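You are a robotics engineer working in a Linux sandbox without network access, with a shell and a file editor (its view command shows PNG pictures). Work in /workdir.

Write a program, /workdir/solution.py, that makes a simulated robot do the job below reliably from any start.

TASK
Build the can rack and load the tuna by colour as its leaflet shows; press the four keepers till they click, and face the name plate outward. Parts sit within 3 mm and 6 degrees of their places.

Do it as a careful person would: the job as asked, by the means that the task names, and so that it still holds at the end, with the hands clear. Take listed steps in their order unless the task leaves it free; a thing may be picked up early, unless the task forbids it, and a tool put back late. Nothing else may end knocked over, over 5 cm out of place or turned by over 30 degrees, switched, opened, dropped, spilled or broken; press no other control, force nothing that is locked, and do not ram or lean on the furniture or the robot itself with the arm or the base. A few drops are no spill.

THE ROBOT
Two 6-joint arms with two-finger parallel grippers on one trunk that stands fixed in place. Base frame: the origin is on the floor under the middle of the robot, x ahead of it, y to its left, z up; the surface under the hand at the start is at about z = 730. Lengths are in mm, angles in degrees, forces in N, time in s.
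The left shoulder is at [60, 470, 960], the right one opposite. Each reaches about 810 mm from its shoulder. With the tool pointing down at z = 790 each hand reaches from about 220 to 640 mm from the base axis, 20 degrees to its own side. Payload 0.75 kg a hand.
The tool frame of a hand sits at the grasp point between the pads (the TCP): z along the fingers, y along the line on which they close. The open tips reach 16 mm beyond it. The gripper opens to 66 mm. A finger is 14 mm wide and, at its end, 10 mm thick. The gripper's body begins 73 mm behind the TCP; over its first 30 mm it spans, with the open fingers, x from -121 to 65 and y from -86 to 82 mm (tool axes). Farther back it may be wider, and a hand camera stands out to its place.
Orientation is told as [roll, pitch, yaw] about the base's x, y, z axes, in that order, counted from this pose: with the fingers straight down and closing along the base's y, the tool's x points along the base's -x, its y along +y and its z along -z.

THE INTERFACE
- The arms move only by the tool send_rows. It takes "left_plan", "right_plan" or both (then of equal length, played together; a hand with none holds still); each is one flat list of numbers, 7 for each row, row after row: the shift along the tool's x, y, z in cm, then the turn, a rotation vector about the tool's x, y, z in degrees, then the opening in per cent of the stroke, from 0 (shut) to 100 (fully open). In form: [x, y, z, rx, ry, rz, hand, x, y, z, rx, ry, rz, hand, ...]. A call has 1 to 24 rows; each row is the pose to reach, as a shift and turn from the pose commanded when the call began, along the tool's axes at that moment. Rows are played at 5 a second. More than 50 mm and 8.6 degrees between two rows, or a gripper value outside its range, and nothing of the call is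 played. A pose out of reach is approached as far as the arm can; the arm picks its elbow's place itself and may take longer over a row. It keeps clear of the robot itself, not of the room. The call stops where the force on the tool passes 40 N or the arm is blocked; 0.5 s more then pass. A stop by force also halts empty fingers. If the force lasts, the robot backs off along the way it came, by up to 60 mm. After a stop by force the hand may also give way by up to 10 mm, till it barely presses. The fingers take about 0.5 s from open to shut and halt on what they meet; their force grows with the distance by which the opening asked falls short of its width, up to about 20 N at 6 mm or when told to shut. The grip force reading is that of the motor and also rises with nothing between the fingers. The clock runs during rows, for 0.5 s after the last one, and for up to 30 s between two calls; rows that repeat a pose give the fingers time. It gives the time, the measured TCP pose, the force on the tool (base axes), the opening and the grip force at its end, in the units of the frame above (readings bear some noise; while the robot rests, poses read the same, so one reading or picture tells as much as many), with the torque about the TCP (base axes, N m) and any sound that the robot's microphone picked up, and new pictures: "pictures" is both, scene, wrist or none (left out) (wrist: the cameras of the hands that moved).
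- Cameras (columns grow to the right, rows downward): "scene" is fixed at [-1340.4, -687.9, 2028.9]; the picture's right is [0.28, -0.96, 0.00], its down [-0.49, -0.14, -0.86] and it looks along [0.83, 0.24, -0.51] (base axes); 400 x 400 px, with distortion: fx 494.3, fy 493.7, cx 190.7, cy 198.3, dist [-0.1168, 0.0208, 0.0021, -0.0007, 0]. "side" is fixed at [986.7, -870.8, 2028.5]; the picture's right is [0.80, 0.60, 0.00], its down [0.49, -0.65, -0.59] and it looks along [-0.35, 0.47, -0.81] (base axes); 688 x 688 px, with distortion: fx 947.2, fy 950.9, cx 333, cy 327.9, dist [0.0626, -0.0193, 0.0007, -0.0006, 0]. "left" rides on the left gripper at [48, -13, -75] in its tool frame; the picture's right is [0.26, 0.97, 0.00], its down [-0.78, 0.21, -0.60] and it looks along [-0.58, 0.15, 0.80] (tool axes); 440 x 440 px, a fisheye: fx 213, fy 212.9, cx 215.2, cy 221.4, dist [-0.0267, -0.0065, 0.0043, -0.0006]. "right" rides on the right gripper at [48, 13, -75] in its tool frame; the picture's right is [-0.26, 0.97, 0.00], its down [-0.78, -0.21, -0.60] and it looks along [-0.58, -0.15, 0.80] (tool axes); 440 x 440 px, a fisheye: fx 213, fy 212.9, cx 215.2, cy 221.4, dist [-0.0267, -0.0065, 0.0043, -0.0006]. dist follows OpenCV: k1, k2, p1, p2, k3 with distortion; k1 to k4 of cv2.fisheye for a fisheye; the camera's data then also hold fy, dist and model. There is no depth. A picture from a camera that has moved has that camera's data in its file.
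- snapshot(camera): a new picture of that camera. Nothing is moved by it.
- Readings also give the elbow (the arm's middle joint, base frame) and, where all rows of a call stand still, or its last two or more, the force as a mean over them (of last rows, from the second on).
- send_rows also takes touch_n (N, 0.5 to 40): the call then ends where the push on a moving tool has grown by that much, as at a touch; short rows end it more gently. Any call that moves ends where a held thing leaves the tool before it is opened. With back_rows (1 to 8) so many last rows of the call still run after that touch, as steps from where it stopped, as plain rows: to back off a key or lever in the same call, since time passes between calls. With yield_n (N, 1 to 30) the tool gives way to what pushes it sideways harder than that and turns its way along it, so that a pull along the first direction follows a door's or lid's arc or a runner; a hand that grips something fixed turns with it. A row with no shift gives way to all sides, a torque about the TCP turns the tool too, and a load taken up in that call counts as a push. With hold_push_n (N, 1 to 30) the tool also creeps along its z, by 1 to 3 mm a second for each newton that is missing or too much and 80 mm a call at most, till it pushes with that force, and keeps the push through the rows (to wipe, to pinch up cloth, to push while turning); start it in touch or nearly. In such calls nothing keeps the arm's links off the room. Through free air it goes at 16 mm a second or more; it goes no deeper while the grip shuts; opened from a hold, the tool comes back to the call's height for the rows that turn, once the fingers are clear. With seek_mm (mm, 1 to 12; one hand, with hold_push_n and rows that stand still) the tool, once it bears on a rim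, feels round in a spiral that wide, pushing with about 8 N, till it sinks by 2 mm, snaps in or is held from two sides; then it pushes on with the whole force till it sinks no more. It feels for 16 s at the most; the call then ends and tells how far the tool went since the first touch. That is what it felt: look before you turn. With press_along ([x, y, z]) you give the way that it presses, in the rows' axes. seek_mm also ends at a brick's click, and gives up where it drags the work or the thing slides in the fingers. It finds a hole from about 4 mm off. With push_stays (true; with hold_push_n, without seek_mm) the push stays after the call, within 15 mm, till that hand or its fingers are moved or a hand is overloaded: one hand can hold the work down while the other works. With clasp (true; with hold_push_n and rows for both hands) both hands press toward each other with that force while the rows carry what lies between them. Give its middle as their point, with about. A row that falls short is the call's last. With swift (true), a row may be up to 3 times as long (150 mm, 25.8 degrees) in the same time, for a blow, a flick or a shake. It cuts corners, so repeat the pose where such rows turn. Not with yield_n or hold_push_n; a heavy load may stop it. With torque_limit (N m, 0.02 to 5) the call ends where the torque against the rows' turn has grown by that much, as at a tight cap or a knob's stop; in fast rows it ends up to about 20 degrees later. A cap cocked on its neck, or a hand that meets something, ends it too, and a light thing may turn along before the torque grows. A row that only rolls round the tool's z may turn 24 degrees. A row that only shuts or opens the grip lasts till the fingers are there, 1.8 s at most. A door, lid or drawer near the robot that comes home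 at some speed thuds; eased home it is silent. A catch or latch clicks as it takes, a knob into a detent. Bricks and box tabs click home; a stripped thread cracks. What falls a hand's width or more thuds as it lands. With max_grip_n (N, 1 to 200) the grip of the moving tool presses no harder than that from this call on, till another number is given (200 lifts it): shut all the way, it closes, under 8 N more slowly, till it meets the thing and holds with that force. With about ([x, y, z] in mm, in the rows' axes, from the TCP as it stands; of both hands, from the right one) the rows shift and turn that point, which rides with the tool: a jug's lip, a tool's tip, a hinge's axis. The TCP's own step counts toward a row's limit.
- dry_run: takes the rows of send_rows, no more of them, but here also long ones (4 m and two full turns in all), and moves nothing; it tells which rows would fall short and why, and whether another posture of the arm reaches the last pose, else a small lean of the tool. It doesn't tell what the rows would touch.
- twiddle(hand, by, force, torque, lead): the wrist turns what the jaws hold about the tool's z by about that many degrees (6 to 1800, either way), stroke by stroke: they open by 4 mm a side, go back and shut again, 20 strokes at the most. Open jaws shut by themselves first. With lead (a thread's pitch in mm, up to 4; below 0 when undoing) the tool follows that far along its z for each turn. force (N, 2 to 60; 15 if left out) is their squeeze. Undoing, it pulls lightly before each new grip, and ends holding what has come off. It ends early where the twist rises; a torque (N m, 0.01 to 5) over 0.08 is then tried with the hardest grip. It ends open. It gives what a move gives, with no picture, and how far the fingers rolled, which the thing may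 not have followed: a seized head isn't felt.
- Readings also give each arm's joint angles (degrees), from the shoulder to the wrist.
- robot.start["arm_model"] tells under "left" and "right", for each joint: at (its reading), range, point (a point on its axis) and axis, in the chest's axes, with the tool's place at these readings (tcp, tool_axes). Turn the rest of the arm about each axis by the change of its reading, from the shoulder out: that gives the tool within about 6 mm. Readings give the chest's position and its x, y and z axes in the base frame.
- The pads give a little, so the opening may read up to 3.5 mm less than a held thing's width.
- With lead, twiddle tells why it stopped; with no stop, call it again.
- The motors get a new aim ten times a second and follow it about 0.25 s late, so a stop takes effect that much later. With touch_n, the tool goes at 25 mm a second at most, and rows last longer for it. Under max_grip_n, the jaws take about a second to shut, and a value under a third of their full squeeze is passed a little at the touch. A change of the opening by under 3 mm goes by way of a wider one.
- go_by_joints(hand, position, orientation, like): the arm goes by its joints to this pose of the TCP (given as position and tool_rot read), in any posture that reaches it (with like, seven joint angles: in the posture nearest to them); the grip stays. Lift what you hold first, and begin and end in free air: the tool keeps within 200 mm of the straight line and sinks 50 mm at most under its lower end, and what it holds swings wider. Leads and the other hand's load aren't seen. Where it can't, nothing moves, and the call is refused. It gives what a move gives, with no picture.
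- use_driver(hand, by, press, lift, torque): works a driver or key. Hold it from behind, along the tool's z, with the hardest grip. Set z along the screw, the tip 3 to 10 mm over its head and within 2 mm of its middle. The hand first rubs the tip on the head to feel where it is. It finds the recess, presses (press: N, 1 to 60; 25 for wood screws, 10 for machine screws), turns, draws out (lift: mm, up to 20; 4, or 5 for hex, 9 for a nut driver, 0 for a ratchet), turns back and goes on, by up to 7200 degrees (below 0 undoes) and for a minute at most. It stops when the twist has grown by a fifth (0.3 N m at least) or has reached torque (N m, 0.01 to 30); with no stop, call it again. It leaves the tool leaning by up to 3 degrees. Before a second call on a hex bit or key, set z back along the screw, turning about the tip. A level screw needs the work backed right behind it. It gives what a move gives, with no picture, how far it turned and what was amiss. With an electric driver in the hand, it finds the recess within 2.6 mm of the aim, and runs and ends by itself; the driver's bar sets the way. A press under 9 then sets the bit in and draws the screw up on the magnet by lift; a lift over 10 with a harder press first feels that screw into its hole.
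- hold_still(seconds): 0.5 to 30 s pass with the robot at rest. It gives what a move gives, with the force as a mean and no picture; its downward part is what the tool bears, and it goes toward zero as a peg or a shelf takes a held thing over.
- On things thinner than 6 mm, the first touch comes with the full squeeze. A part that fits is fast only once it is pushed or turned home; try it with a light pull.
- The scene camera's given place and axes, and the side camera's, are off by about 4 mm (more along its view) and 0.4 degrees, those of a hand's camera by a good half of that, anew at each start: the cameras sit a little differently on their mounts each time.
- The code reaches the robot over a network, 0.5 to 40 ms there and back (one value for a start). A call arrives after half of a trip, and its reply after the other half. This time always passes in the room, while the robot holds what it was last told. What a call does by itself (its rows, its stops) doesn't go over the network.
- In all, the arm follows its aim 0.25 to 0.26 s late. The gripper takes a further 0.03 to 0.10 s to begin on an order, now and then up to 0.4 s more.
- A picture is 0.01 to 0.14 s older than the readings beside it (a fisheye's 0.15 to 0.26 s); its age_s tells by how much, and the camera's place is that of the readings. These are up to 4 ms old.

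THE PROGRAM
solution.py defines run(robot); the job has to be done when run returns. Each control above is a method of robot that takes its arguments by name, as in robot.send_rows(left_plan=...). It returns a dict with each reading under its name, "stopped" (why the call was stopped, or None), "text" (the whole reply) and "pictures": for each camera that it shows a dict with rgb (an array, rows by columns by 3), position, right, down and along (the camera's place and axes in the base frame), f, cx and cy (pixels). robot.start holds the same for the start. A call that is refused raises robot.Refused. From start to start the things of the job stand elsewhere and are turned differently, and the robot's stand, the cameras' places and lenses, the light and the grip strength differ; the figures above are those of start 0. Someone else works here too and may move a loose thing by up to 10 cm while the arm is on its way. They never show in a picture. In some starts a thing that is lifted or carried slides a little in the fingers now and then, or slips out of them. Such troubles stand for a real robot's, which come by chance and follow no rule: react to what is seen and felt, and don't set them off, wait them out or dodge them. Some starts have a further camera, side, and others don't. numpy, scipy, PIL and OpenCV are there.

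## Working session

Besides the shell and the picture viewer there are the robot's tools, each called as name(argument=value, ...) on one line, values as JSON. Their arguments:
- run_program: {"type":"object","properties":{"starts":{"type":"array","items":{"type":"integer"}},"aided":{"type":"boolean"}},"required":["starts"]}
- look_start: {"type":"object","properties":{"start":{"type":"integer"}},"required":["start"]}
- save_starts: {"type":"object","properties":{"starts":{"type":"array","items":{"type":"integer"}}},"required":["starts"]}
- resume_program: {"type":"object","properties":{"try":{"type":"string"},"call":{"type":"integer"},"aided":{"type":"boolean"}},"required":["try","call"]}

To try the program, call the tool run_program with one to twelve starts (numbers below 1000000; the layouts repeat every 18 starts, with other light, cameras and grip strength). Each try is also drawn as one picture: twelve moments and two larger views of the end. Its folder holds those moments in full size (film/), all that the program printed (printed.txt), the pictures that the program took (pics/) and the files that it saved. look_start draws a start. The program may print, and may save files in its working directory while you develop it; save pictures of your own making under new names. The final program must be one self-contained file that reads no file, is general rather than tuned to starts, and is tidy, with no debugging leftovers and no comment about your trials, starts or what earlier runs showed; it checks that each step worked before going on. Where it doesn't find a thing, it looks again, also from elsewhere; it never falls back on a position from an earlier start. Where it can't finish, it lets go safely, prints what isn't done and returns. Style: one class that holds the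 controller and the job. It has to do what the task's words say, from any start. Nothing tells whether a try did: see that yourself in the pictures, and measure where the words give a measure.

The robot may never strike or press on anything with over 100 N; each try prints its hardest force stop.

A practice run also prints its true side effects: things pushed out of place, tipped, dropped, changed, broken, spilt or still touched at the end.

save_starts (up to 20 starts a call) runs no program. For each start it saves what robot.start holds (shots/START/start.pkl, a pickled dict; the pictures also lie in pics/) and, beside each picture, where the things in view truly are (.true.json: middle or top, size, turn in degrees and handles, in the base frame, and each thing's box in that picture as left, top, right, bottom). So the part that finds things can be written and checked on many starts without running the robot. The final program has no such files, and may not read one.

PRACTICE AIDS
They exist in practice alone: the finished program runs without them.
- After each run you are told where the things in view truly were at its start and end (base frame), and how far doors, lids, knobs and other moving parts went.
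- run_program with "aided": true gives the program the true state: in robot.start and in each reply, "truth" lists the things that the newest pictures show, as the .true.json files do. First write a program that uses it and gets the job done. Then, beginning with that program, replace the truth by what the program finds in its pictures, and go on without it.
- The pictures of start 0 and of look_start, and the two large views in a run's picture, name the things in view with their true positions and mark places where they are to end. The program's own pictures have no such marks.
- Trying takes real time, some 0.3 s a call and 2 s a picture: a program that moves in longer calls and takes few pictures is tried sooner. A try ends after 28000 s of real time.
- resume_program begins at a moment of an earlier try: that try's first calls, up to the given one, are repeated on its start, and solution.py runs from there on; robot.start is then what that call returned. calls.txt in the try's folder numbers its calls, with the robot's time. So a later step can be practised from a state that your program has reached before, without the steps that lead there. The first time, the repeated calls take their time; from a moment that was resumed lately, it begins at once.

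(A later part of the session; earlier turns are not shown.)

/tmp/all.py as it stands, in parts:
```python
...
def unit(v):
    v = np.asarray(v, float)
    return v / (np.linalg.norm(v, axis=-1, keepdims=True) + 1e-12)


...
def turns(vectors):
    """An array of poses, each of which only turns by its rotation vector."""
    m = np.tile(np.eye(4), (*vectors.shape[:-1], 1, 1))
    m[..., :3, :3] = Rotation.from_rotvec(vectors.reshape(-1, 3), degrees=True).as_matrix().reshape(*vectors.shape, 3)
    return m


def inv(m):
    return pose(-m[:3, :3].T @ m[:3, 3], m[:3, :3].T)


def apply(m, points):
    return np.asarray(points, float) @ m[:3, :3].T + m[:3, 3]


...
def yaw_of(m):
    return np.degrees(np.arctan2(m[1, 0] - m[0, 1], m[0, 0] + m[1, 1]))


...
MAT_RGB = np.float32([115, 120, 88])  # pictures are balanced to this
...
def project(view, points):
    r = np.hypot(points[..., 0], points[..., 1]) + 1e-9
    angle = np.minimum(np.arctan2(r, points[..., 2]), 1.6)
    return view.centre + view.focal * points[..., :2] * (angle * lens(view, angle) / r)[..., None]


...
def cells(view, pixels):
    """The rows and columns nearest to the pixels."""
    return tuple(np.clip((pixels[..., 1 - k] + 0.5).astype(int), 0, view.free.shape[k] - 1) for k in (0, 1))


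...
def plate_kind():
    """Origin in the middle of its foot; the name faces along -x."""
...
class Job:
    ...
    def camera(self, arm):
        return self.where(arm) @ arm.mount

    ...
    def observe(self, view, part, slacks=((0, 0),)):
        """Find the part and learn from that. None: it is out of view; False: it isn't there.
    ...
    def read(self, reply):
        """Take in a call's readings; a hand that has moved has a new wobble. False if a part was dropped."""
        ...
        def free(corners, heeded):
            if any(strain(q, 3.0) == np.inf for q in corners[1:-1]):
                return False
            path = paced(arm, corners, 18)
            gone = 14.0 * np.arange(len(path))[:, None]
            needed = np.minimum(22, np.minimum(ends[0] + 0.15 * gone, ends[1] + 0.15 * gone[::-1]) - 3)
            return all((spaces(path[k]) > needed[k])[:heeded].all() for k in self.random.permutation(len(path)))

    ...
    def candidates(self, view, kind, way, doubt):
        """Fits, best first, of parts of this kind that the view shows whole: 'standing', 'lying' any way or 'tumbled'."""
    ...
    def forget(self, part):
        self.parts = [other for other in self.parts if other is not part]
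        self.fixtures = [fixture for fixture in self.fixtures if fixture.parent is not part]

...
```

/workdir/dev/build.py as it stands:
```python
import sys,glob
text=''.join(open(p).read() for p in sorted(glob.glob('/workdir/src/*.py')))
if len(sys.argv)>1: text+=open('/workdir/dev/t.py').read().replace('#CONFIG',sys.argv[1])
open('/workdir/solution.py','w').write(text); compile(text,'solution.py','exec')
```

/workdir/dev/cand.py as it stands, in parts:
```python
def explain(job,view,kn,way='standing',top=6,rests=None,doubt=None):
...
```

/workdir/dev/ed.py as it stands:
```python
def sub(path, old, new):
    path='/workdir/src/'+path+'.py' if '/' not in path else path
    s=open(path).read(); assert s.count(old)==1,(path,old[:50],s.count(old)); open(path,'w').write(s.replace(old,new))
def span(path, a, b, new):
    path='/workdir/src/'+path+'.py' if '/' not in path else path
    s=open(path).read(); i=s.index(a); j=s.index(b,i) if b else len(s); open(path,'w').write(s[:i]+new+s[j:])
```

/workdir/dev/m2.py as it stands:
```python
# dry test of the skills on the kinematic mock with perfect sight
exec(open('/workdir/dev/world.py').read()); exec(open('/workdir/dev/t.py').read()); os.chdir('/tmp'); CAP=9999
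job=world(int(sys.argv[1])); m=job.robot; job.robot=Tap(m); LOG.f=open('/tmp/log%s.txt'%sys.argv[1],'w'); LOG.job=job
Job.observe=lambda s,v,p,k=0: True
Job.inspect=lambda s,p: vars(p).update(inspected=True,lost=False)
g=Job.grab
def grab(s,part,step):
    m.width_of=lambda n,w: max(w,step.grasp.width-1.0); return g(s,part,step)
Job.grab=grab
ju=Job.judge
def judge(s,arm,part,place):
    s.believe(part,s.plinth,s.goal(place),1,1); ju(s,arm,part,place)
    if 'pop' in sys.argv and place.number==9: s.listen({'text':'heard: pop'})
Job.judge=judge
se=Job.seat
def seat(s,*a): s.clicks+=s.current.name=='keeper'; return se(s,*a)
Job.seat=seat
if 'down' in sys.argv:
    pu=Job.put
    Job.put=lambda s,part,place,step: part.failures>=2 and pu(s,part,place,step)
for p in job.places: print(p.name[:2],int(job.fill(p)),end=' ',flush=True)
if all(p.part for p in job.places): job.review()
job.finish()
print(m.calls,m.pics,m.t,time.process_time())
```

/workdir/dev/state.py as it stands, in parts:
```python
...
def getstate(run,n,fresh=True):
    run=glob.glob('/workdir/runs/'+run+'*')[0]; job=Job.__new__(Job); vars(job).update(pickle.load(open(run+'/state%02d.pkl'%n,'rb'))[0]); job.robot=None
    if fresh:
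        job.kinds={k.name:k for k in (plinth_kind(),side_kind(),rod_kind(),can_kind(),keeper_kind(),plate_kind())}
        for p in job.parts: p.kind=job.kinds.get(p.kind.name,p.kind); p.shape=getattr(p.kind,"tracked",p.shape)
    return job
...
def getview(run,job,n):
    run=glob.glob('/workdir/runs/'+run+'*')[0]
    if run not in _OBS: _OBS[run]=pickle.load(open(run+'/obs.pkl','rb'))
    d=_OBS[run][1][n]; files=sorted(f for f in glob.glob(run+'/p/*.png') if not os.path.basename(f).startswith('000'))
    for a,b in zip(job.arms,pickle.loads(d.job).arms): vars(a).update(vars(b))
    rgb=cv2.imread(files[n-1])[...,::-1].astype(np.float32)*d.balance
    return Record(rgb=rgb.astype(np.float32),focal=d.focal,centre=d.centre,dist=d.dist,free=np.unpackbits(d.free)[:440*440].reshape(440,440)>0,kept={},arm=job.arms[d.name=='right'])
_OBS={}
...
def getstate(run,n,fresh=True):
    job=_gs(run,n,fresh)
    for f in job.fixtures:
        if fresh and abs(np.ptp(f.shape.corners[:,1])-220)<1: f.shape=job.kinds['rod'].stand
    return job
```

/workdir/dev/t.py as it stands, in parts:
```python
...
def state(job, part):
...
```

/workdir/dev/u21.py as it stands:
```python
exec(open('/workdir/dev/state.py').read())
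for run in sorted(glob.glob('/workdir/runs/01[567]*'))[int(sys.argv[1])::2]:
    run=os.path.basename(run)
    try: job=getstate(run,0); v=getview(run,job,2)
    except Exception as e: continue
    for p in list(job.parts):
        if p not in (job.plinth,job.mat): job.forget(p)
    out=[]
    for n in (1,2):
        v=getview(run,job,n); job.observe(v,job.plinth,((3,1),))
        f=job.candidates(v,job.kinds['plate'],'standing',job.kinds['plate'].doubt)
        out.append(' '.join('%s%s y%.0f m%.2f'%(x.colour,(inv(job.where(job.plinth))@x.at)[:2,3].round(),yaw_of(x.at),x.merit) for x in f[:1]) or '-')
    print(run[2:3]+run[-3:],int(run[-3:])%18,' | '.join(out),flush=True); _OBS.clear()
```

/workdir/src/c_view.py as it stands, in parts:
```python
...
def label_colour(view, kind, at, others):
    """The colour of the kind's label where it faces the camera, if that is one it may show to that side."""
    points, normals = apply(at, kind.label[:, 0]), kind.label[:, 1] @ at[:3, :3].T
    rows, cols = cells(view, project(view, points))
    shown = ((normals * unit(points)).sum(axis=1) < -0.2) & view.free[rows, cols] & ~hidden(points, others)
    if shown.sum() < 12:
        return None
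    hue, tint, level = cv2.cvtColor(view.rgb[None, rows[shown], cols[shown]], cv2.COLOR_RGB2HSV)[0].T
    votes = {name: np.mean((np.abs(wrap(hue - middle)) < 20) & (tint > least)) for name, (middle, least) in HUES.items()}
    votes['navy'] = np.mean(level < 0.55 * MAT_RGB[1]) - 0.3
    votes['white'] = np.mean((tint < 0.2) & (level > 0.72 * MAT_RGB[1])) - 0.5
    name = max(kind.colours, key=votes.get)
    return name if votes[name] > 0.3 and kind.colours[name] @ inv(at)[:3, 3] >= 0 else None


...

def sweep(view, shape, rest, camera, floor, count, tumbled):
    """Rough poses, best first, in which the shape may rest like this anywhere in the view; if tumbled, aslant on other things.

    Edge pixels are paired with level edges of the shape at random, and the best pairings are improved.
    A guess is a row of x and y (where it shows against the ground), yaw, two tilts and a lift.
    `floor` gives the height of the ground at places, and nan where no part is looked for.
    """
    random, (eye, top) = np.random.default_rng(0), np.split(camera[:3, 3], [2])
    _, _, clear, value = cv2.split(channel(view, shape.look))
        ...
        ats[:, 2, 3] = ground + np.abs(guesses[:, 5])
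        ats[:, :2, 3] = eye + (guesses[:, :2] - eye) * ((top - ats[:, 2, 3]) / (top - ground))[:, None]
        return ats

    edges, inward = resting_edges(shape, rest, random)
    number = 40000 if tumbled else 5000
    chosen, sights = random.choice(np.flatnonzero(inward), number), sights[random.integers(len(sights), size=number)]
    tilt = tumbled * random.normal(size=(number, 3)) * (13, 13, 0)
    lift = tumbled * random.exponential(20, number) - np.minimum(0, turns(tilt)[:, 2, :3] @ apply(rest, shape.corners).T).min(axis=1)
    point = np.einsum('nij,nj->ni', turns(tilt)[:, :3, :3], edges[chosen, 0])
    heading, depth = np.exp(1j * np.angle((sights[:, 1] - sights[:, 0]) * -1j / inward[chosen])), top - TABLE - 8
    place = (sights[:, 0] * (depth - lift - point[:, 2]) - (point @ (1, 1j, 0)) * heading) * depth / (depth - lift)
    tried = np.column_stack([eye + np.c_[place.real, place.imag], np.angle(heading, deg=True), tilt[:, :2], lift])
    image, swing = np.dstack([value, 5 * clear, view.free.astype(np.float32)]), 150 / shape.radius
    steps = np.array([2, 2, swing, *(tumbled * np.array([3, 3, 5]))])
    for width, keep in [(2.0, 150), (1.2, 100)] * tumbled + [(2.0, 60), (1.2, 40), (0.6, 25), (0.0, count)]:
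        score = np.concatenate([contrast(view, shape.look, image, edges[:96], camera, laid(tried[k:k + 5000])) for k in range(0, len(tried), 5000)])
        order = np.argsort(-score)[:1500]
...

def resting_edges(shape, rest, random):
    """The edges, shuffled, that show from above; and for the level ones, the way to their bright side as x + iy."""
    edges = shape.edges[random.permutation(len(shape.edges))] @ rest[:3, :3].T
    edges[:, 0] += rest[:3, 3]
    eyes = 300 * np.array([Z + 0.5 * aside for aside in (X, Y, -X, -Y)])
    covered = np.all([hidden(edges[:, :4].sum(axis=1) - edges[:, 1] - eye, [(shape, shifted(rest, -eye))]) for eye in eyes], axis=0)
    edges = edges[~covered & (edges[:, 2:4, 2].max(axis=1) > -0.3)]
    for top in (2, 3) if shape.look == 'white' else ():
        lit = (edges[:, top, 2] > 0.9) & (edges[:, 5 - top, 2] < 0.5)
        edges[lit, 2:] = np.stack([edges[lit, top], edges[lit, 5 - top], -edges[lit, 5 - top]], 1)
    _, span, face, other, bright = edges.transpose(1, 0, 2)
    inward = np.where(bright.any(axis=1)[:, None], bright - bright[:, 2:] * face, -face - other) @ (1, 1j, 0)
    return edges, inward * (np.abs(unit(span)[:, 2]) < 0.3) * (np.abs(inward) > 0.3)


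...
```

View /workdir/v/a.png

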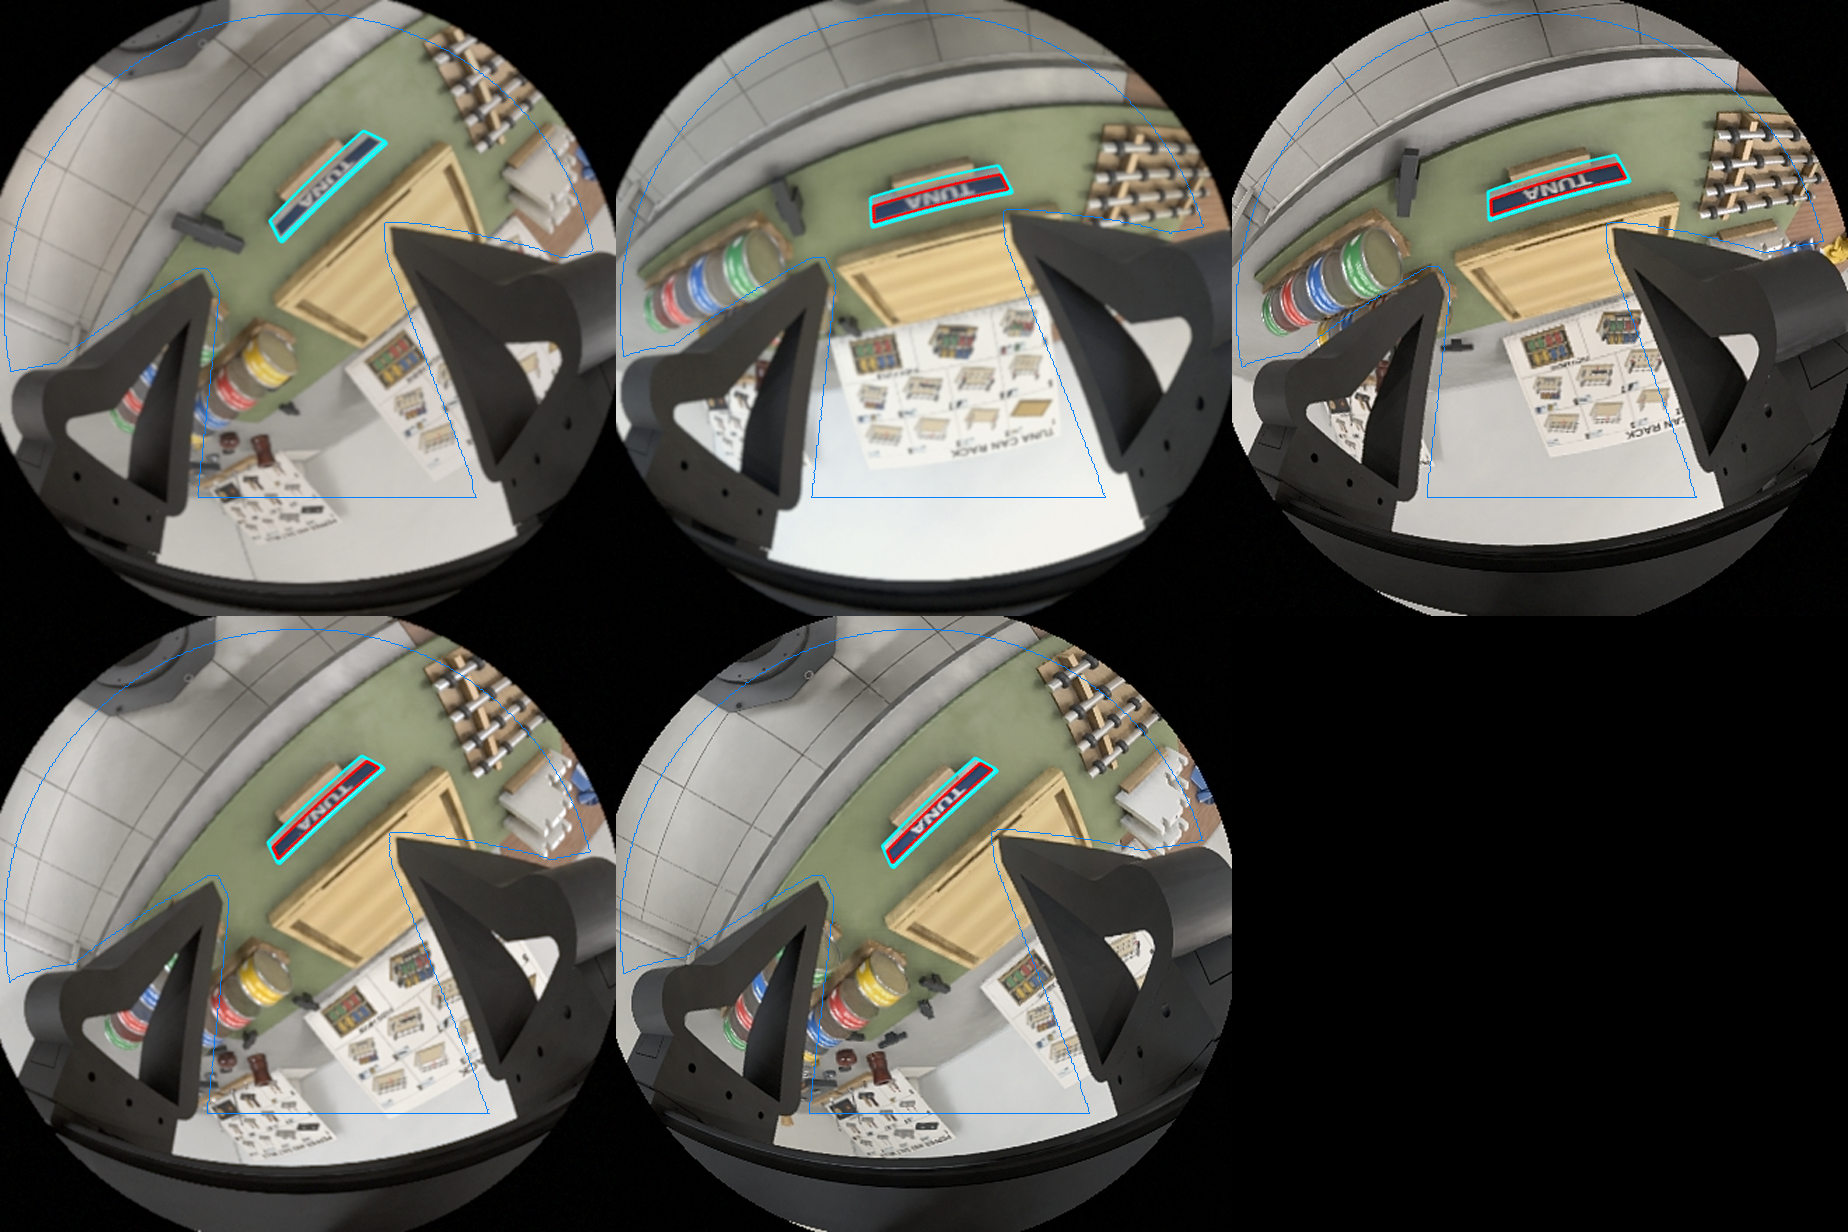

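```bash
cd /workdir && cat > dev/u23.py <<'E'
exec(open('/workdir/dev/state.py').read())
K=plate_kind(); K.colours={}
for run in sorted(glob.glob('/workdir/runs/01[567]*'))[int(sys.argv[1])::2]:
    run=os.path.basename(run)
    try: job=getstate(run,0); v=getview(run,job,2)
    except Exception as e: continue
    for p in list(job.parts):
        if p not in (job.plinth,job.mat): job.forget(p)
    out=[]
    for n in (1,2):
        v=getview(run,job,n); job.observe(v,job.plinth,((3,1),))
        f=[x for x in job.candidates(v,K,'standing',K.doubt) if abs(yaw_of(x.at))<20 and x.merit>.68]
        if not f: out.append('-'); continue
        at=inv(job.camera(v.arm))@f[0].at; pts,nr=apply(at,K.label[:,0]),K.label[:,1]@at[:3,:3].T; r,c=cells(v,project(v,pts)); s=((nr*unit(pts)).sum(1)<-.2)&v.free[r,c]
        if s.sum()<12: out.append('edge'); continue
        h=cv2.cvtColor(v.rgb[None,r[s],c[s]],cv2.COLOR_RGB2HSV)[0]; q=np.percentile(h,(25,50,75),axis=0)
        out.append('%s h%s s%s v%s'%('front' if inv(at)[0,3]<0 else 'back',q[:,0].round(),q[:,1].round(2),(q[:,2]/120).round(2)))
    print(run[2:3]+run[-3:],' | '.join(out),flush=True); _OBS.clear()
E
export OMP_NUM_THREADS=1; (timeout 560 python dev/u23.py 0 > /tmp/a0.txt 2>&1 & timeout 560 python dev/u23.py 1 > /tmp/a1.txt 2>&1; wait); cat /tmp/a0.txt /tmp/a1.txt | sort
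```

```text
5126 edge | front h[211. 212. 214.] s[0.41 0.43 0.5 ] v[0.41 0.43 0.44]
5127 back h[78. 84. 87.] s[0.09 0.1  0.1 ] v[1.37 1.4  1.42] | -
5129 back h[54. 59. 63.] s[0.13 0.14 0.15] v[1.21 1.24 1.26] | front h[204. 208. 211.] s[0.25 0.28 0.33] v[0.44 0.46 0.49]
5130 back h[60. 60. 60.] s[0.09 0.12 0.13] v[1.53 1.61 1.77] | front h[212. 213. 215.] s[0.42 0.43 0.45] v[0.41 0.44 0.45]
5131 - | front h[212. 212. 213.] s[0.46 0.48 0.51] v[0.43 0.46 0.47]
5133 - | front h[216. 217. 218.] s[0.54 0.56 0.6 ] v[0.6  0.63 0.65]
5135 - | front h[214. 216. 216.] s[0.53 0.54 0.59] v[0.46 0.48 0.5 ]
5136 back h[42. 44. 46.] s[0.15 0.16 0.17] v[1.31 1.34 1.36] | front h[209. 211. 212.] s[0.31 0.38 0.4 ] v[0.39 0.41 0.42]
5137 back h[50. 52. 53.] s[0.15 0.16 0.17] v[1.26 1.29 1.32] | front h[202. 206. 207.] s[0.31 0.36 0.4 ] v[0.32 0.33 0.35]
5138 back h[43. 45. 47.] s[0.15 0.16 0.17] v[1.13 1.19 1.23] | front h[205. 207. 209.] s[0.35 0.4  0.45] v[0.3  0.32 0.34]
5140 back h[42. 43. 44.] s[0.2  0.21 0.22] v[1.41 1.42 1.45] | front h[206. 209. 210.] s[0.25 0.3  0.34] v[0.32 0.35 0.35]
5142 edge | front h[215. 216. 216.] s[0.53 0.54 0.57] v[0.55 0.6  0.62]
6144 edge | front h[215. 215. 216.] s[0.42 0.47 0.52] v[0.55 0.58 0.59]
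6148 - | front h[212. 214. 214.] s[0.47 0.48 0.5 ] v[0.44 0.49 0.5 ]
6156 back h[51. 53. 55.] s[0.15 0.16 0.18] v[1.15 1.18 1.19] | front h[216. 217. 217.] s[0.61 0.62 0.64] v[0.71 0.74 0.78]
6157 edge | front h[213. 214. 215.] s[0.52 0.55 0.59] v[0.51 0.54 0.56]
7162 edge | front h[212. 213. 214.] s[0.46 0.48 0.54] v[0.45 0.47 0.49]
7165 back h[39. 41. 43.] s[0.21 0.23 0.23] v[1.29 1.33 1.37] | front h[159. 178. 196.] s[0.06 0.1  0.15] v[0.3  0.36 0.43]
7166 back h[54. 56. 57.] s[0.1  0.12 0.13] v[1.31 1.35 1.42] | front h[213. 214. 215.] s[0.49 0.5  0.52] v[0.46 0.51 0.53]
7168 back h[38. 39. 40.] s[0.19 0.2  0.2 ] v[1.3  1.33 1.4 ] | front h[207. 208. 209.] s[0.32 0.33 0.38] v[0.35 0.38 0.39]
7173 back h[53. 54. 55.] s[0.14 0.14 0.15] v[1.4  1.46 1.52] | front h[193. 195. 200.] s[0.17 0.2  0.23] v[0.3  0.31 0.33]
7178 back h[43. 43. 44.] s[0.17 0.18 0.19] v[1.33 1.38 1.42] | front h[212. 213. 214.] s[0.42 0.44 0.49] v[0.41 0.43 0.44]
7183 back h[36. 37. 38.] s[0.29 0.3  0.31] v[1.13 1.18 1.24] | front h[200. 207. 211.] s[0.1  0.16 0.23] v[0.36 0.38 0.39]
```

```bash
cd /workdir && python - <<'E'
exec(open('dev/ed.py').read())
sub('c_view',"    votes['navy'] = np.mean(level < 0.55 * MAT_RGB[1]) - 0.3\n","    votes['navy'] = max(votes['blue'], np.mean(level < 0.55 * MAT_RGB[1]) - 0.3)\n")
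sub('c_view',"np.mean((tint < 0.2) & (level > 0.72","np.mean((tint < 0.24) & (level > 0.72")
E
export OMP_NUM_THREADS=1; (timeout 560 python dev/u21.py 0 > /tmp/a0.txt 2>&1 & timeout 560 python dev/u21.py 1 > /tmp/a1.txt 2>&1; wait); cat /tmp/a0.txt /tmp/a1.txt | grep -c "| navy";  cat /tmp/a0.txt /tmp/a1.txt | grep -v "| navy"; grep -n -A14 "lose" runs/017_start183/log.txt | cut -c1-170 | head -40
```

```text
22
5127 1 white[-160.    2.] y-1 m0.81 | -
143:183 p72   550s   lose L -> None 
144-183 p72   550s   glide L (311 212 809) -> False 
145-183 p72   550s  inspect rod26
146-186 p73   554s   forget rod26 -> None 
147-186 p73   554s   discover view rod -> [rod27] (313 300 759)0.62
148-186 p73   554s  plan [rod27] #5rod -> [L[(0 75 0)](0.0 -0.3 -0.9) c9.8 play6.0, L[(0 75 0)](0.0 -0.3 -0.9) c4.8 play22.0]  [10s cpu]
149-186 p73   554s  pick L[(0 75 0)](0.0 -0.3 -0.9) c9.8 play6.0
150-188 p74   573s   check L rod27 -> True share 0.76 errP (2.2 1.7 0.1) tilt 0
151-191 p75   575s   check L rod27 -> True share 0.76 errP (2.2 1.4 0.4) tilt 0
152-195 p76   578s   check L rod27 -> True share 0.74 errP (2.3 1.5 0.5) tilt 0
153-199 p76   583s   grab rod27 L[(0 75 0)](0.0 -0.3 -0.9) c9.8 play6.0 -> True width 8.5
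154-201 p77   585s   check L rod27 -> True share 0.73 held (0.0 3.2 0.7 -9.2 0.0 -0.1) errP (1.9 0.2 1.8) tilt 10
155-201 p77   585s  plan [rod27] #5rod -> [L[(0 82 14)](-0.0 -0.5 -0.9) c0.0 play, L[(0 82 14)](-0.0 -0.5 -0.9) c3.1 play22.0] 
156-201 p77   585s  put rod27 #5rod L[(0 82 14)](-0.0 -0.5 -0.9) c3.1 play22.0
157-203 p77   596s   !! send_rows stopped in row 10 (left hand): the held thing left the tool; the commanded pose is now the measured one []
158:203 p77   596s   lose L -> None 
159-203 p77   596s   travel L (557 93 834) -> False 
160-203 p77   596s  inspect rod27
161-206 p78   600s   forget rod27 -> None 
162-208 p79   610s   forget rod27 -> None 
163-208 p79   610s   forget keeper24 -> None 
164-210 p80   619s   forget rod27 -> None 
165-212 p81   628s   forget rod27 -> None 
166-215 p82   640s   forget rod27 -> None 
167-215 p82   640s   forget rod27 -> None 
168-215 p82   640s  look_over (-110, 0) 35 0 [rod] lying
169-217 p83   647s  look_over (-60, -280) 10 0 [rod] lying
170-219 p84   652s  look_over (-120, -430) 15 0 [rod] lying
171-221 p85   657s  look_over (100, -420) 15 0 [rod] lying
172-223 p86   662s  look_over (100, -210) 15 0 [rod] lying
```

```bash
cd /workdir; grep -n "navy" src/c_view.py; sed -n 172,260p runs/017_start183/log.txt | grep -v "look_over" | cut -c1-170 | head -20; S=1.4 W=3 python dev/vo.py 017_start183 78 79 80 81 82 83 >/dev/null
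```

```text
87:    votes['navy'] = max(votes['blue'], np.mean(level < 0.55 * MAT_RGB[1]) - 0.3)
328 p137 1015s   discover view rod -> [rod28] (475 61 836)0.73
328 p137 1015s  plan [rod28] #5rod -> [L[(0 75 0)](0.0 -0.3 -0.9) c4.9 play22.0, L[(0 75 0)](0.0 -0.3 -0.9) c4.4 play22.0]  [21s cpu]
328 p137 1015s  pick L[(0 75 0)](0.0 -0.3 -0.9) c4.9 play22.0
330 p138 1046s   check L rod28 -> True share 0.81 errP (2.5 0.0 -1.6) tilt 23
332 p139 1047s   check L rod28 -> True share 0.79 errP (2.3 0.1 -1.8) tilt 23
334 p140 1049s   check L rod28 -> True share 0.78 errP (2.2 -0.0 -1.5) tilt 23
335 p140 1050s   grab rod28 L[(0 75 0)](0.0 -0.3 -0.9) c4.9 play22.0 -> True width 8.8
337 p141 1052s   check L rod28 -> True share 0.87 held (-0.1 -0.4 -0.3 -0.2 -0.0 0.2) errP (2.0 -0.6 -1.3) tilt 22
337 p141 1052s  plan [rod28] #5rod -> [L[(-0 74 -3)](0.0 -0.3 -0.9) c0.0 play, L[(-0 74 -3)](0.0 -0.3 -0.9) c3.2 play22.0] 
337 p141 1052s  put rod28 #5rod L[(-0 74 -3)](0.0 -0.3 -0.9) c3.2 play22.0
339 p142 1059s   check L rod28 -> True share 0.78 held (-0.1 -0.3 -0.2 -0.3 -0.0 0.2) vs place (0.1 -1.9 32.2)(0.1 -0.0 0.3) errP (0.5 -1.2 -0.6) tilt 53
341 p143 1061s   check L rod28 -> True share 0.77 held (-0.2 -0.3 -0.2 -0.3 -0.0 0.2) vs place (-0.1 0.1 16.9)(-0.2 -0.0 -0.1) errP (-0.2 -2.2 -0.0) tilt 53
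342 p143 1066s   seat L [2] -> True left (0.5 0.2 0.7)F(2 -1 3) push 0
343 p144 1066s   check L rod28 -> True share 0.76 held (-0.1 -0.4 -0.1 -0.3 -0.0 0.2) vs place (-0.6 0.4 1.0)(0.2 0.0 0.0) errP (0.3 -1.4 0.1) tilt 53
347 p145 1070s  check L rod28 -> True share 0.83 vs place (0.2 0.3 -0.1)(-0.3 0.0 0.1) errP (0.5 -1.5 0.0) tilt 45
347 p145 1070s  judge L rod28 -> None OK
347 p145 1070s fill #6keeper
347 p145 1070s  plan [keeper12, keeper13, keeper14, keeper17] #6keeper -> [R[(0 0 3)](0.0 0.0 -1.0) c1.6 play22.0, R[(0 0 3)](0.0 0.0 -1.0) c0.8 play22.0]  [21s cpu]
347 p145 1070s  inspect keeper13
349 p146 1097s   forget keeper13 -> None 
```

View /workdir/v/a.png

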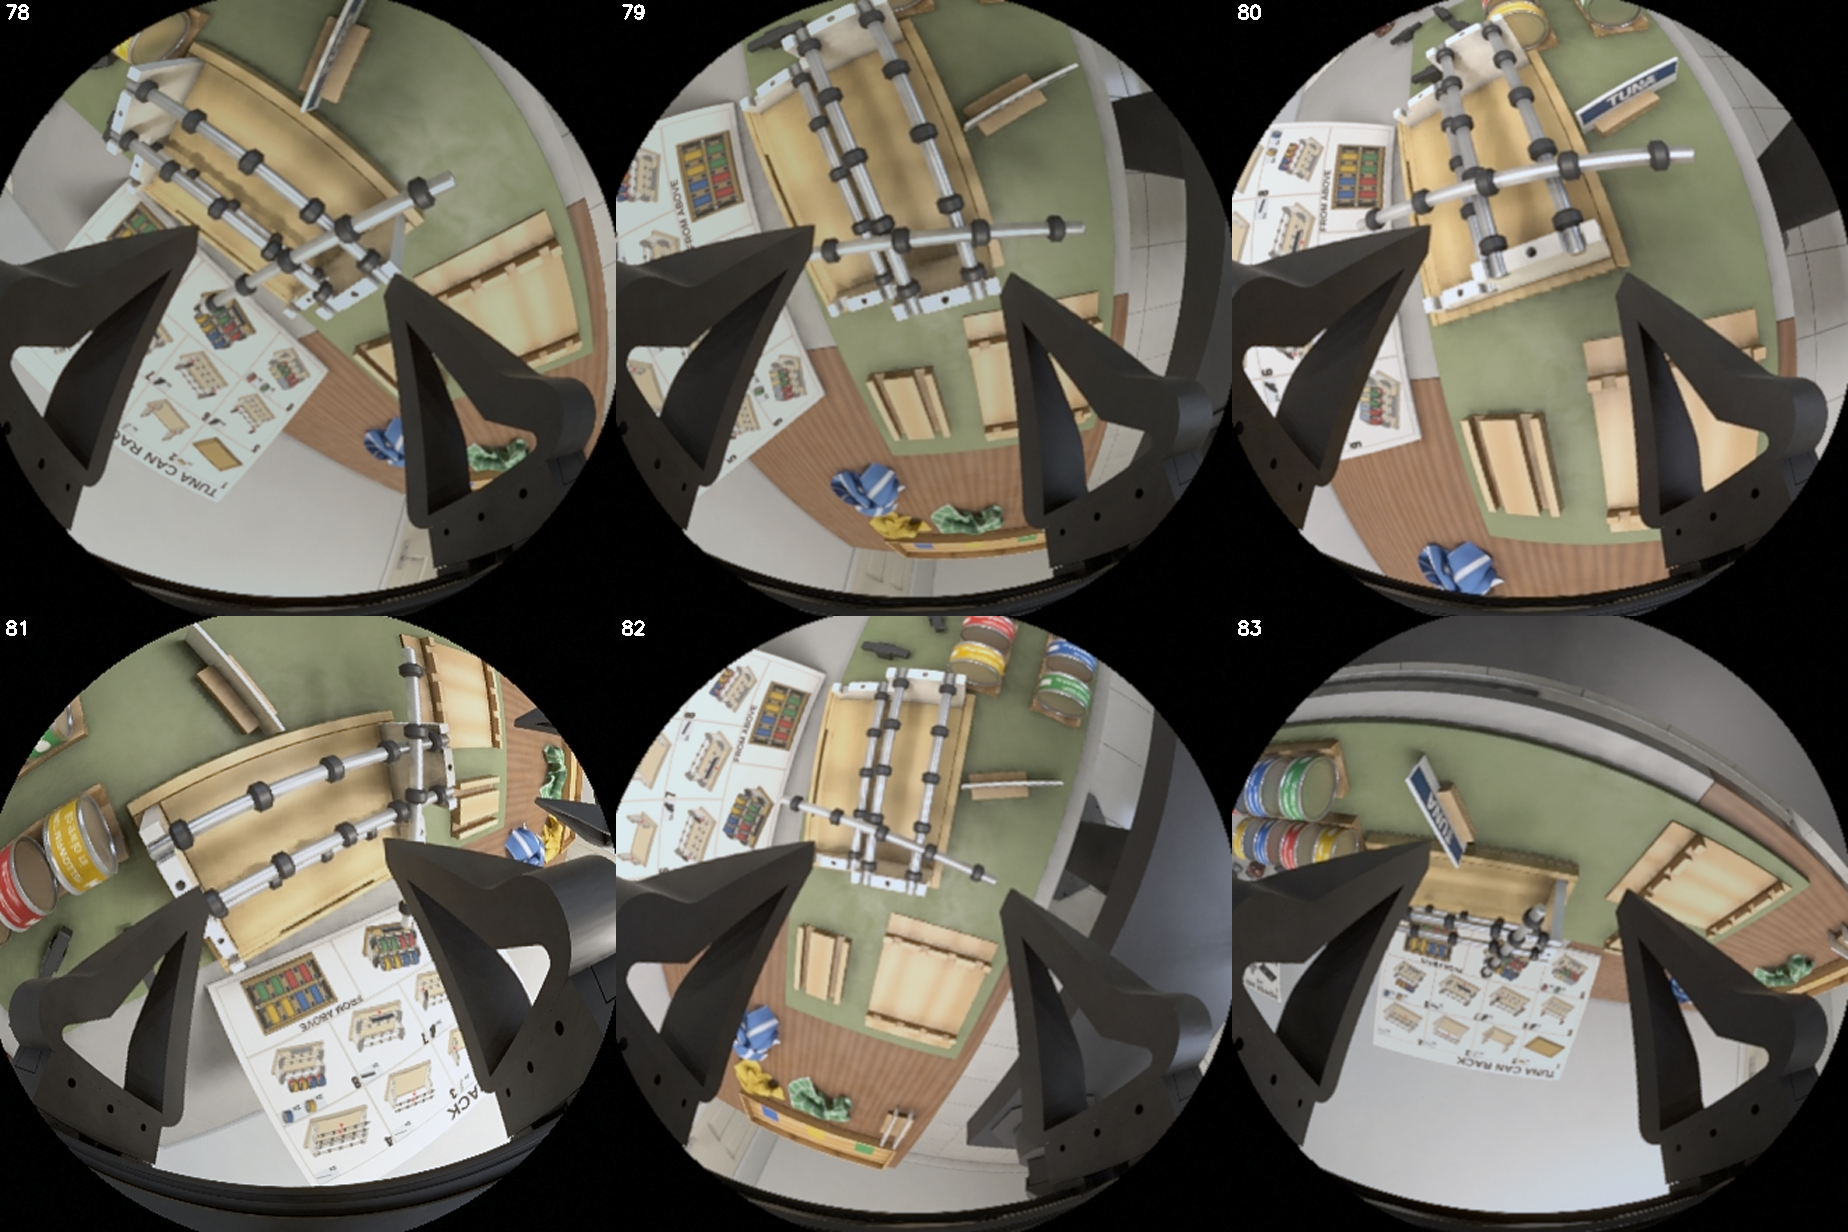

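```bash
cd /workdir && cat > dev/u24.py <<'E'
import sys
exec(open('/workdir/dev/state.py').read())
if len(sys.argv)>1:
    src=open('/workdir/src/c_view.py').read(); src=src[src.index('def sweep'):src.index('def resting_edges')]
    exec(src.replace('random.exponential(20, number)',sys.argv[1]))
job=getstate('017_start183',5)
for p in list(job.parts):
    if p.kind.name=='rod' and not p.place: job.forget(p)
for n in (78,79,80,81,82):
    v=getview('017_start183',job,n); job.observe(v,job.plinth,((3,1),)); print(n); t=time.time(); explain(job,v,'rod','tumbled',1)
E
export OMP_NUM_THREADS=1; (python dev/u24.py > /tmp/a0.txt 2>&1 & python dev/u24.py "random.exponential(20, number) + 60 * (random.random(number) < 0.3)" > /tmp/a1.txt 2>&1; wait); cat /tmp/a0.txt /tmp/a1.txt
```

```text
78
  rest 1 [ 25. -62.  72.] yaw 80 merit 0.54 seen 200 paint 0.94 weakest 0.31 taken  view 0.95 
79
  rest 1 [-152.   36.    2.] yaw -160 merit 0.69 seen 13 paint 1.00 weakest 0.71  part view 0.09 
80
  rest 1 [-21. -50.  75.] yaw 86 merit 0.66 seen 162 paint 0.82 weakest 0.05  part view 0.74 
81
  rest 1 [ 88. 131.   4.] yaw -159 merit 0.35 seen 106 paint 0.69 weakest 0.12 taken part view 0.60 
82
  rest 1 [ 30. -61.  78.] yaw -98 merit 0.72 seen 127 paint 0.99 weakest 0.39   view 1.00 
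78
  rest 1 [ 29. -61.  77.] yaw 82 merit 0.72 seen 214 paint 0.94 weakest 0.60   view 1.00 
79
  rest 1 [ 31. -62.  79.] yaw 82 merit 0.78 seen 156 paint 1.00 weakest 0.62  part view 0.74 
80
  rest 1 [ 29. -62.  80.] yaw 78 merit 0.63 seen 209 paint 0.93 weakest 0.53   view 1.00 
81
  rest 1 [-134.  120.   -7.] yaw 150 merit 0.42 seen 35 paint 0.76 weakest 0.43  part view 0.17 
82
  rest 1 [ 29. -61.  78.] yaw 83 merit 0.72 seen 129 paint 0.96 weakest 0.48   view 1.00 
```

```bash
cd /workdir && python - <<'E'
exec(open('dev/ed.py').read())
sub('c_view','''    lift = tumbled * random.exponential(20, number) - np.minimum(0, turns(tilt)[:, 2, :3] @ apply(rest, shape.corners).T).min(axis=1)
''','''    lift = tumbled * (random.exponential(20, number) + 60 * (random.random(number) < 0.25))
    lift -= np.minimum(0, turns(tilt)[:, 2, :3] @ apply(rest, shape.corners).T).min(axis=1)
''')
E
export OMP_NUM_THREADS=1; python dev/build.py "CAP=750" && (timeout 570 python dev/m2.py 4 > /tmp/m4.txt 2>&1; tail -5 /tmp/m4.txt | cut -c1-200; grep -c . /tmp/log.txt; grep -E "Traceback|Error|REJECTED" /tmp/log.txt | head -5; grep -c "judge.*OK" /tmp/log.txt; grep -A8 "put side" /tmp/log.txt | cut -c1-170 | head -20)
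```

```text
si 1 si 1 ro 1 ro 1 ro 1 ro 1 ke 1 ke 1 ke 1 ke 1 pl 1 ca 1 ca 1 ca 1 ca 1 ca 1 ca 1 ca 1 ca 1 The rack is built and loaded.
286 184 638.5999999999993 177.350754632
292
0
 24 p7     44s  put side6 #0side R[(13 -0 41)](0.7 -0.0 -0.7) c1.0 play22
 26 p8     49s   check R side6 -> True share 0.00 held (0.0 0.0 0.0 0.0 0.0 0.0) vs place (1.2 1.4 36.4)(0.0 -0.3 0.4)
 28 p9     50s   check R side6 -> True share 0.00 held (0.0 0.0 0.0 0.0 0.0 0.0) vs place (-2.4 -0.3 20.8)(0.0 2.9 -0.1)
 29 p9     56s   seat R [5] -> None left (-2.5 -2.1 -6.7)F(0 0 0) push 4
 30 p10    56s   check R side6 -> True share 0.00 held (0.0 0.0 0.0 0.0 0.0 0.0) vs place (-2.9 -2.7 -6.5)(-0.7 0.6 0.3)
 33 p10    59s fill #1side
 33 p10    59s  plan [side7] #1side -> [L[(14 0 60)](0.0 0.0 -1.0) c0.8 play22, L[(14 0 60)](0.0 0.0 -1.0) c0.7 play22] 
 33 p10    59s  pick L[(14 0 60)](0.0 0.0 -1.0) c0.8 play22
 35 p11    63s   check L side7 -> True share 0.00
--
 40 p13    67s  put side7 #1side L[(13 -0 59)](-0.0 0.0 -1.0) c0.8 play22
 42 p14    71s   check L side7 -> True share 0.00 held (0.0 0.0 0.0 0.0 0.0 0.0) vs place (2.1 -0.1 35.1)(-0.1 -0.4 -0.1)
 44 p15    72s   check L side7 -> True share 0.00 held (0.0 0.0 0.0 0.0 0.0 0.0) vs place (-2.2 -0.1 20.9)(0.0 2.7 -0.3)
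 45 p15    78s   seat L [5] -> None left (-2.4 1.3 -7.2)F(0 0 0) push 4
 46 p16    78s   check L side7 -> True share 0.00 held (0.0 0.0 0.0 0.0 0.0 0.0) vs place (-3.1 1.7 -7.0)(0.4 0.7 -0.2)
 49 p16    81s fill #2rod
 49 p16    81s  plan [rod8, rod9, rod10, rod11] #2rod -> [L[(0 25 0)](0.0 0.0 -1.0) c2.5 play22, L[(0 25 0)](0.0 0.0 -1.0) c1.9 play22] 
 49 p16    81s  pick L[(0 25 0)](0.0 0.0 -1.0) c2.5 play22
 51 p17    85s   check L rod11 -> True share 0.00
```

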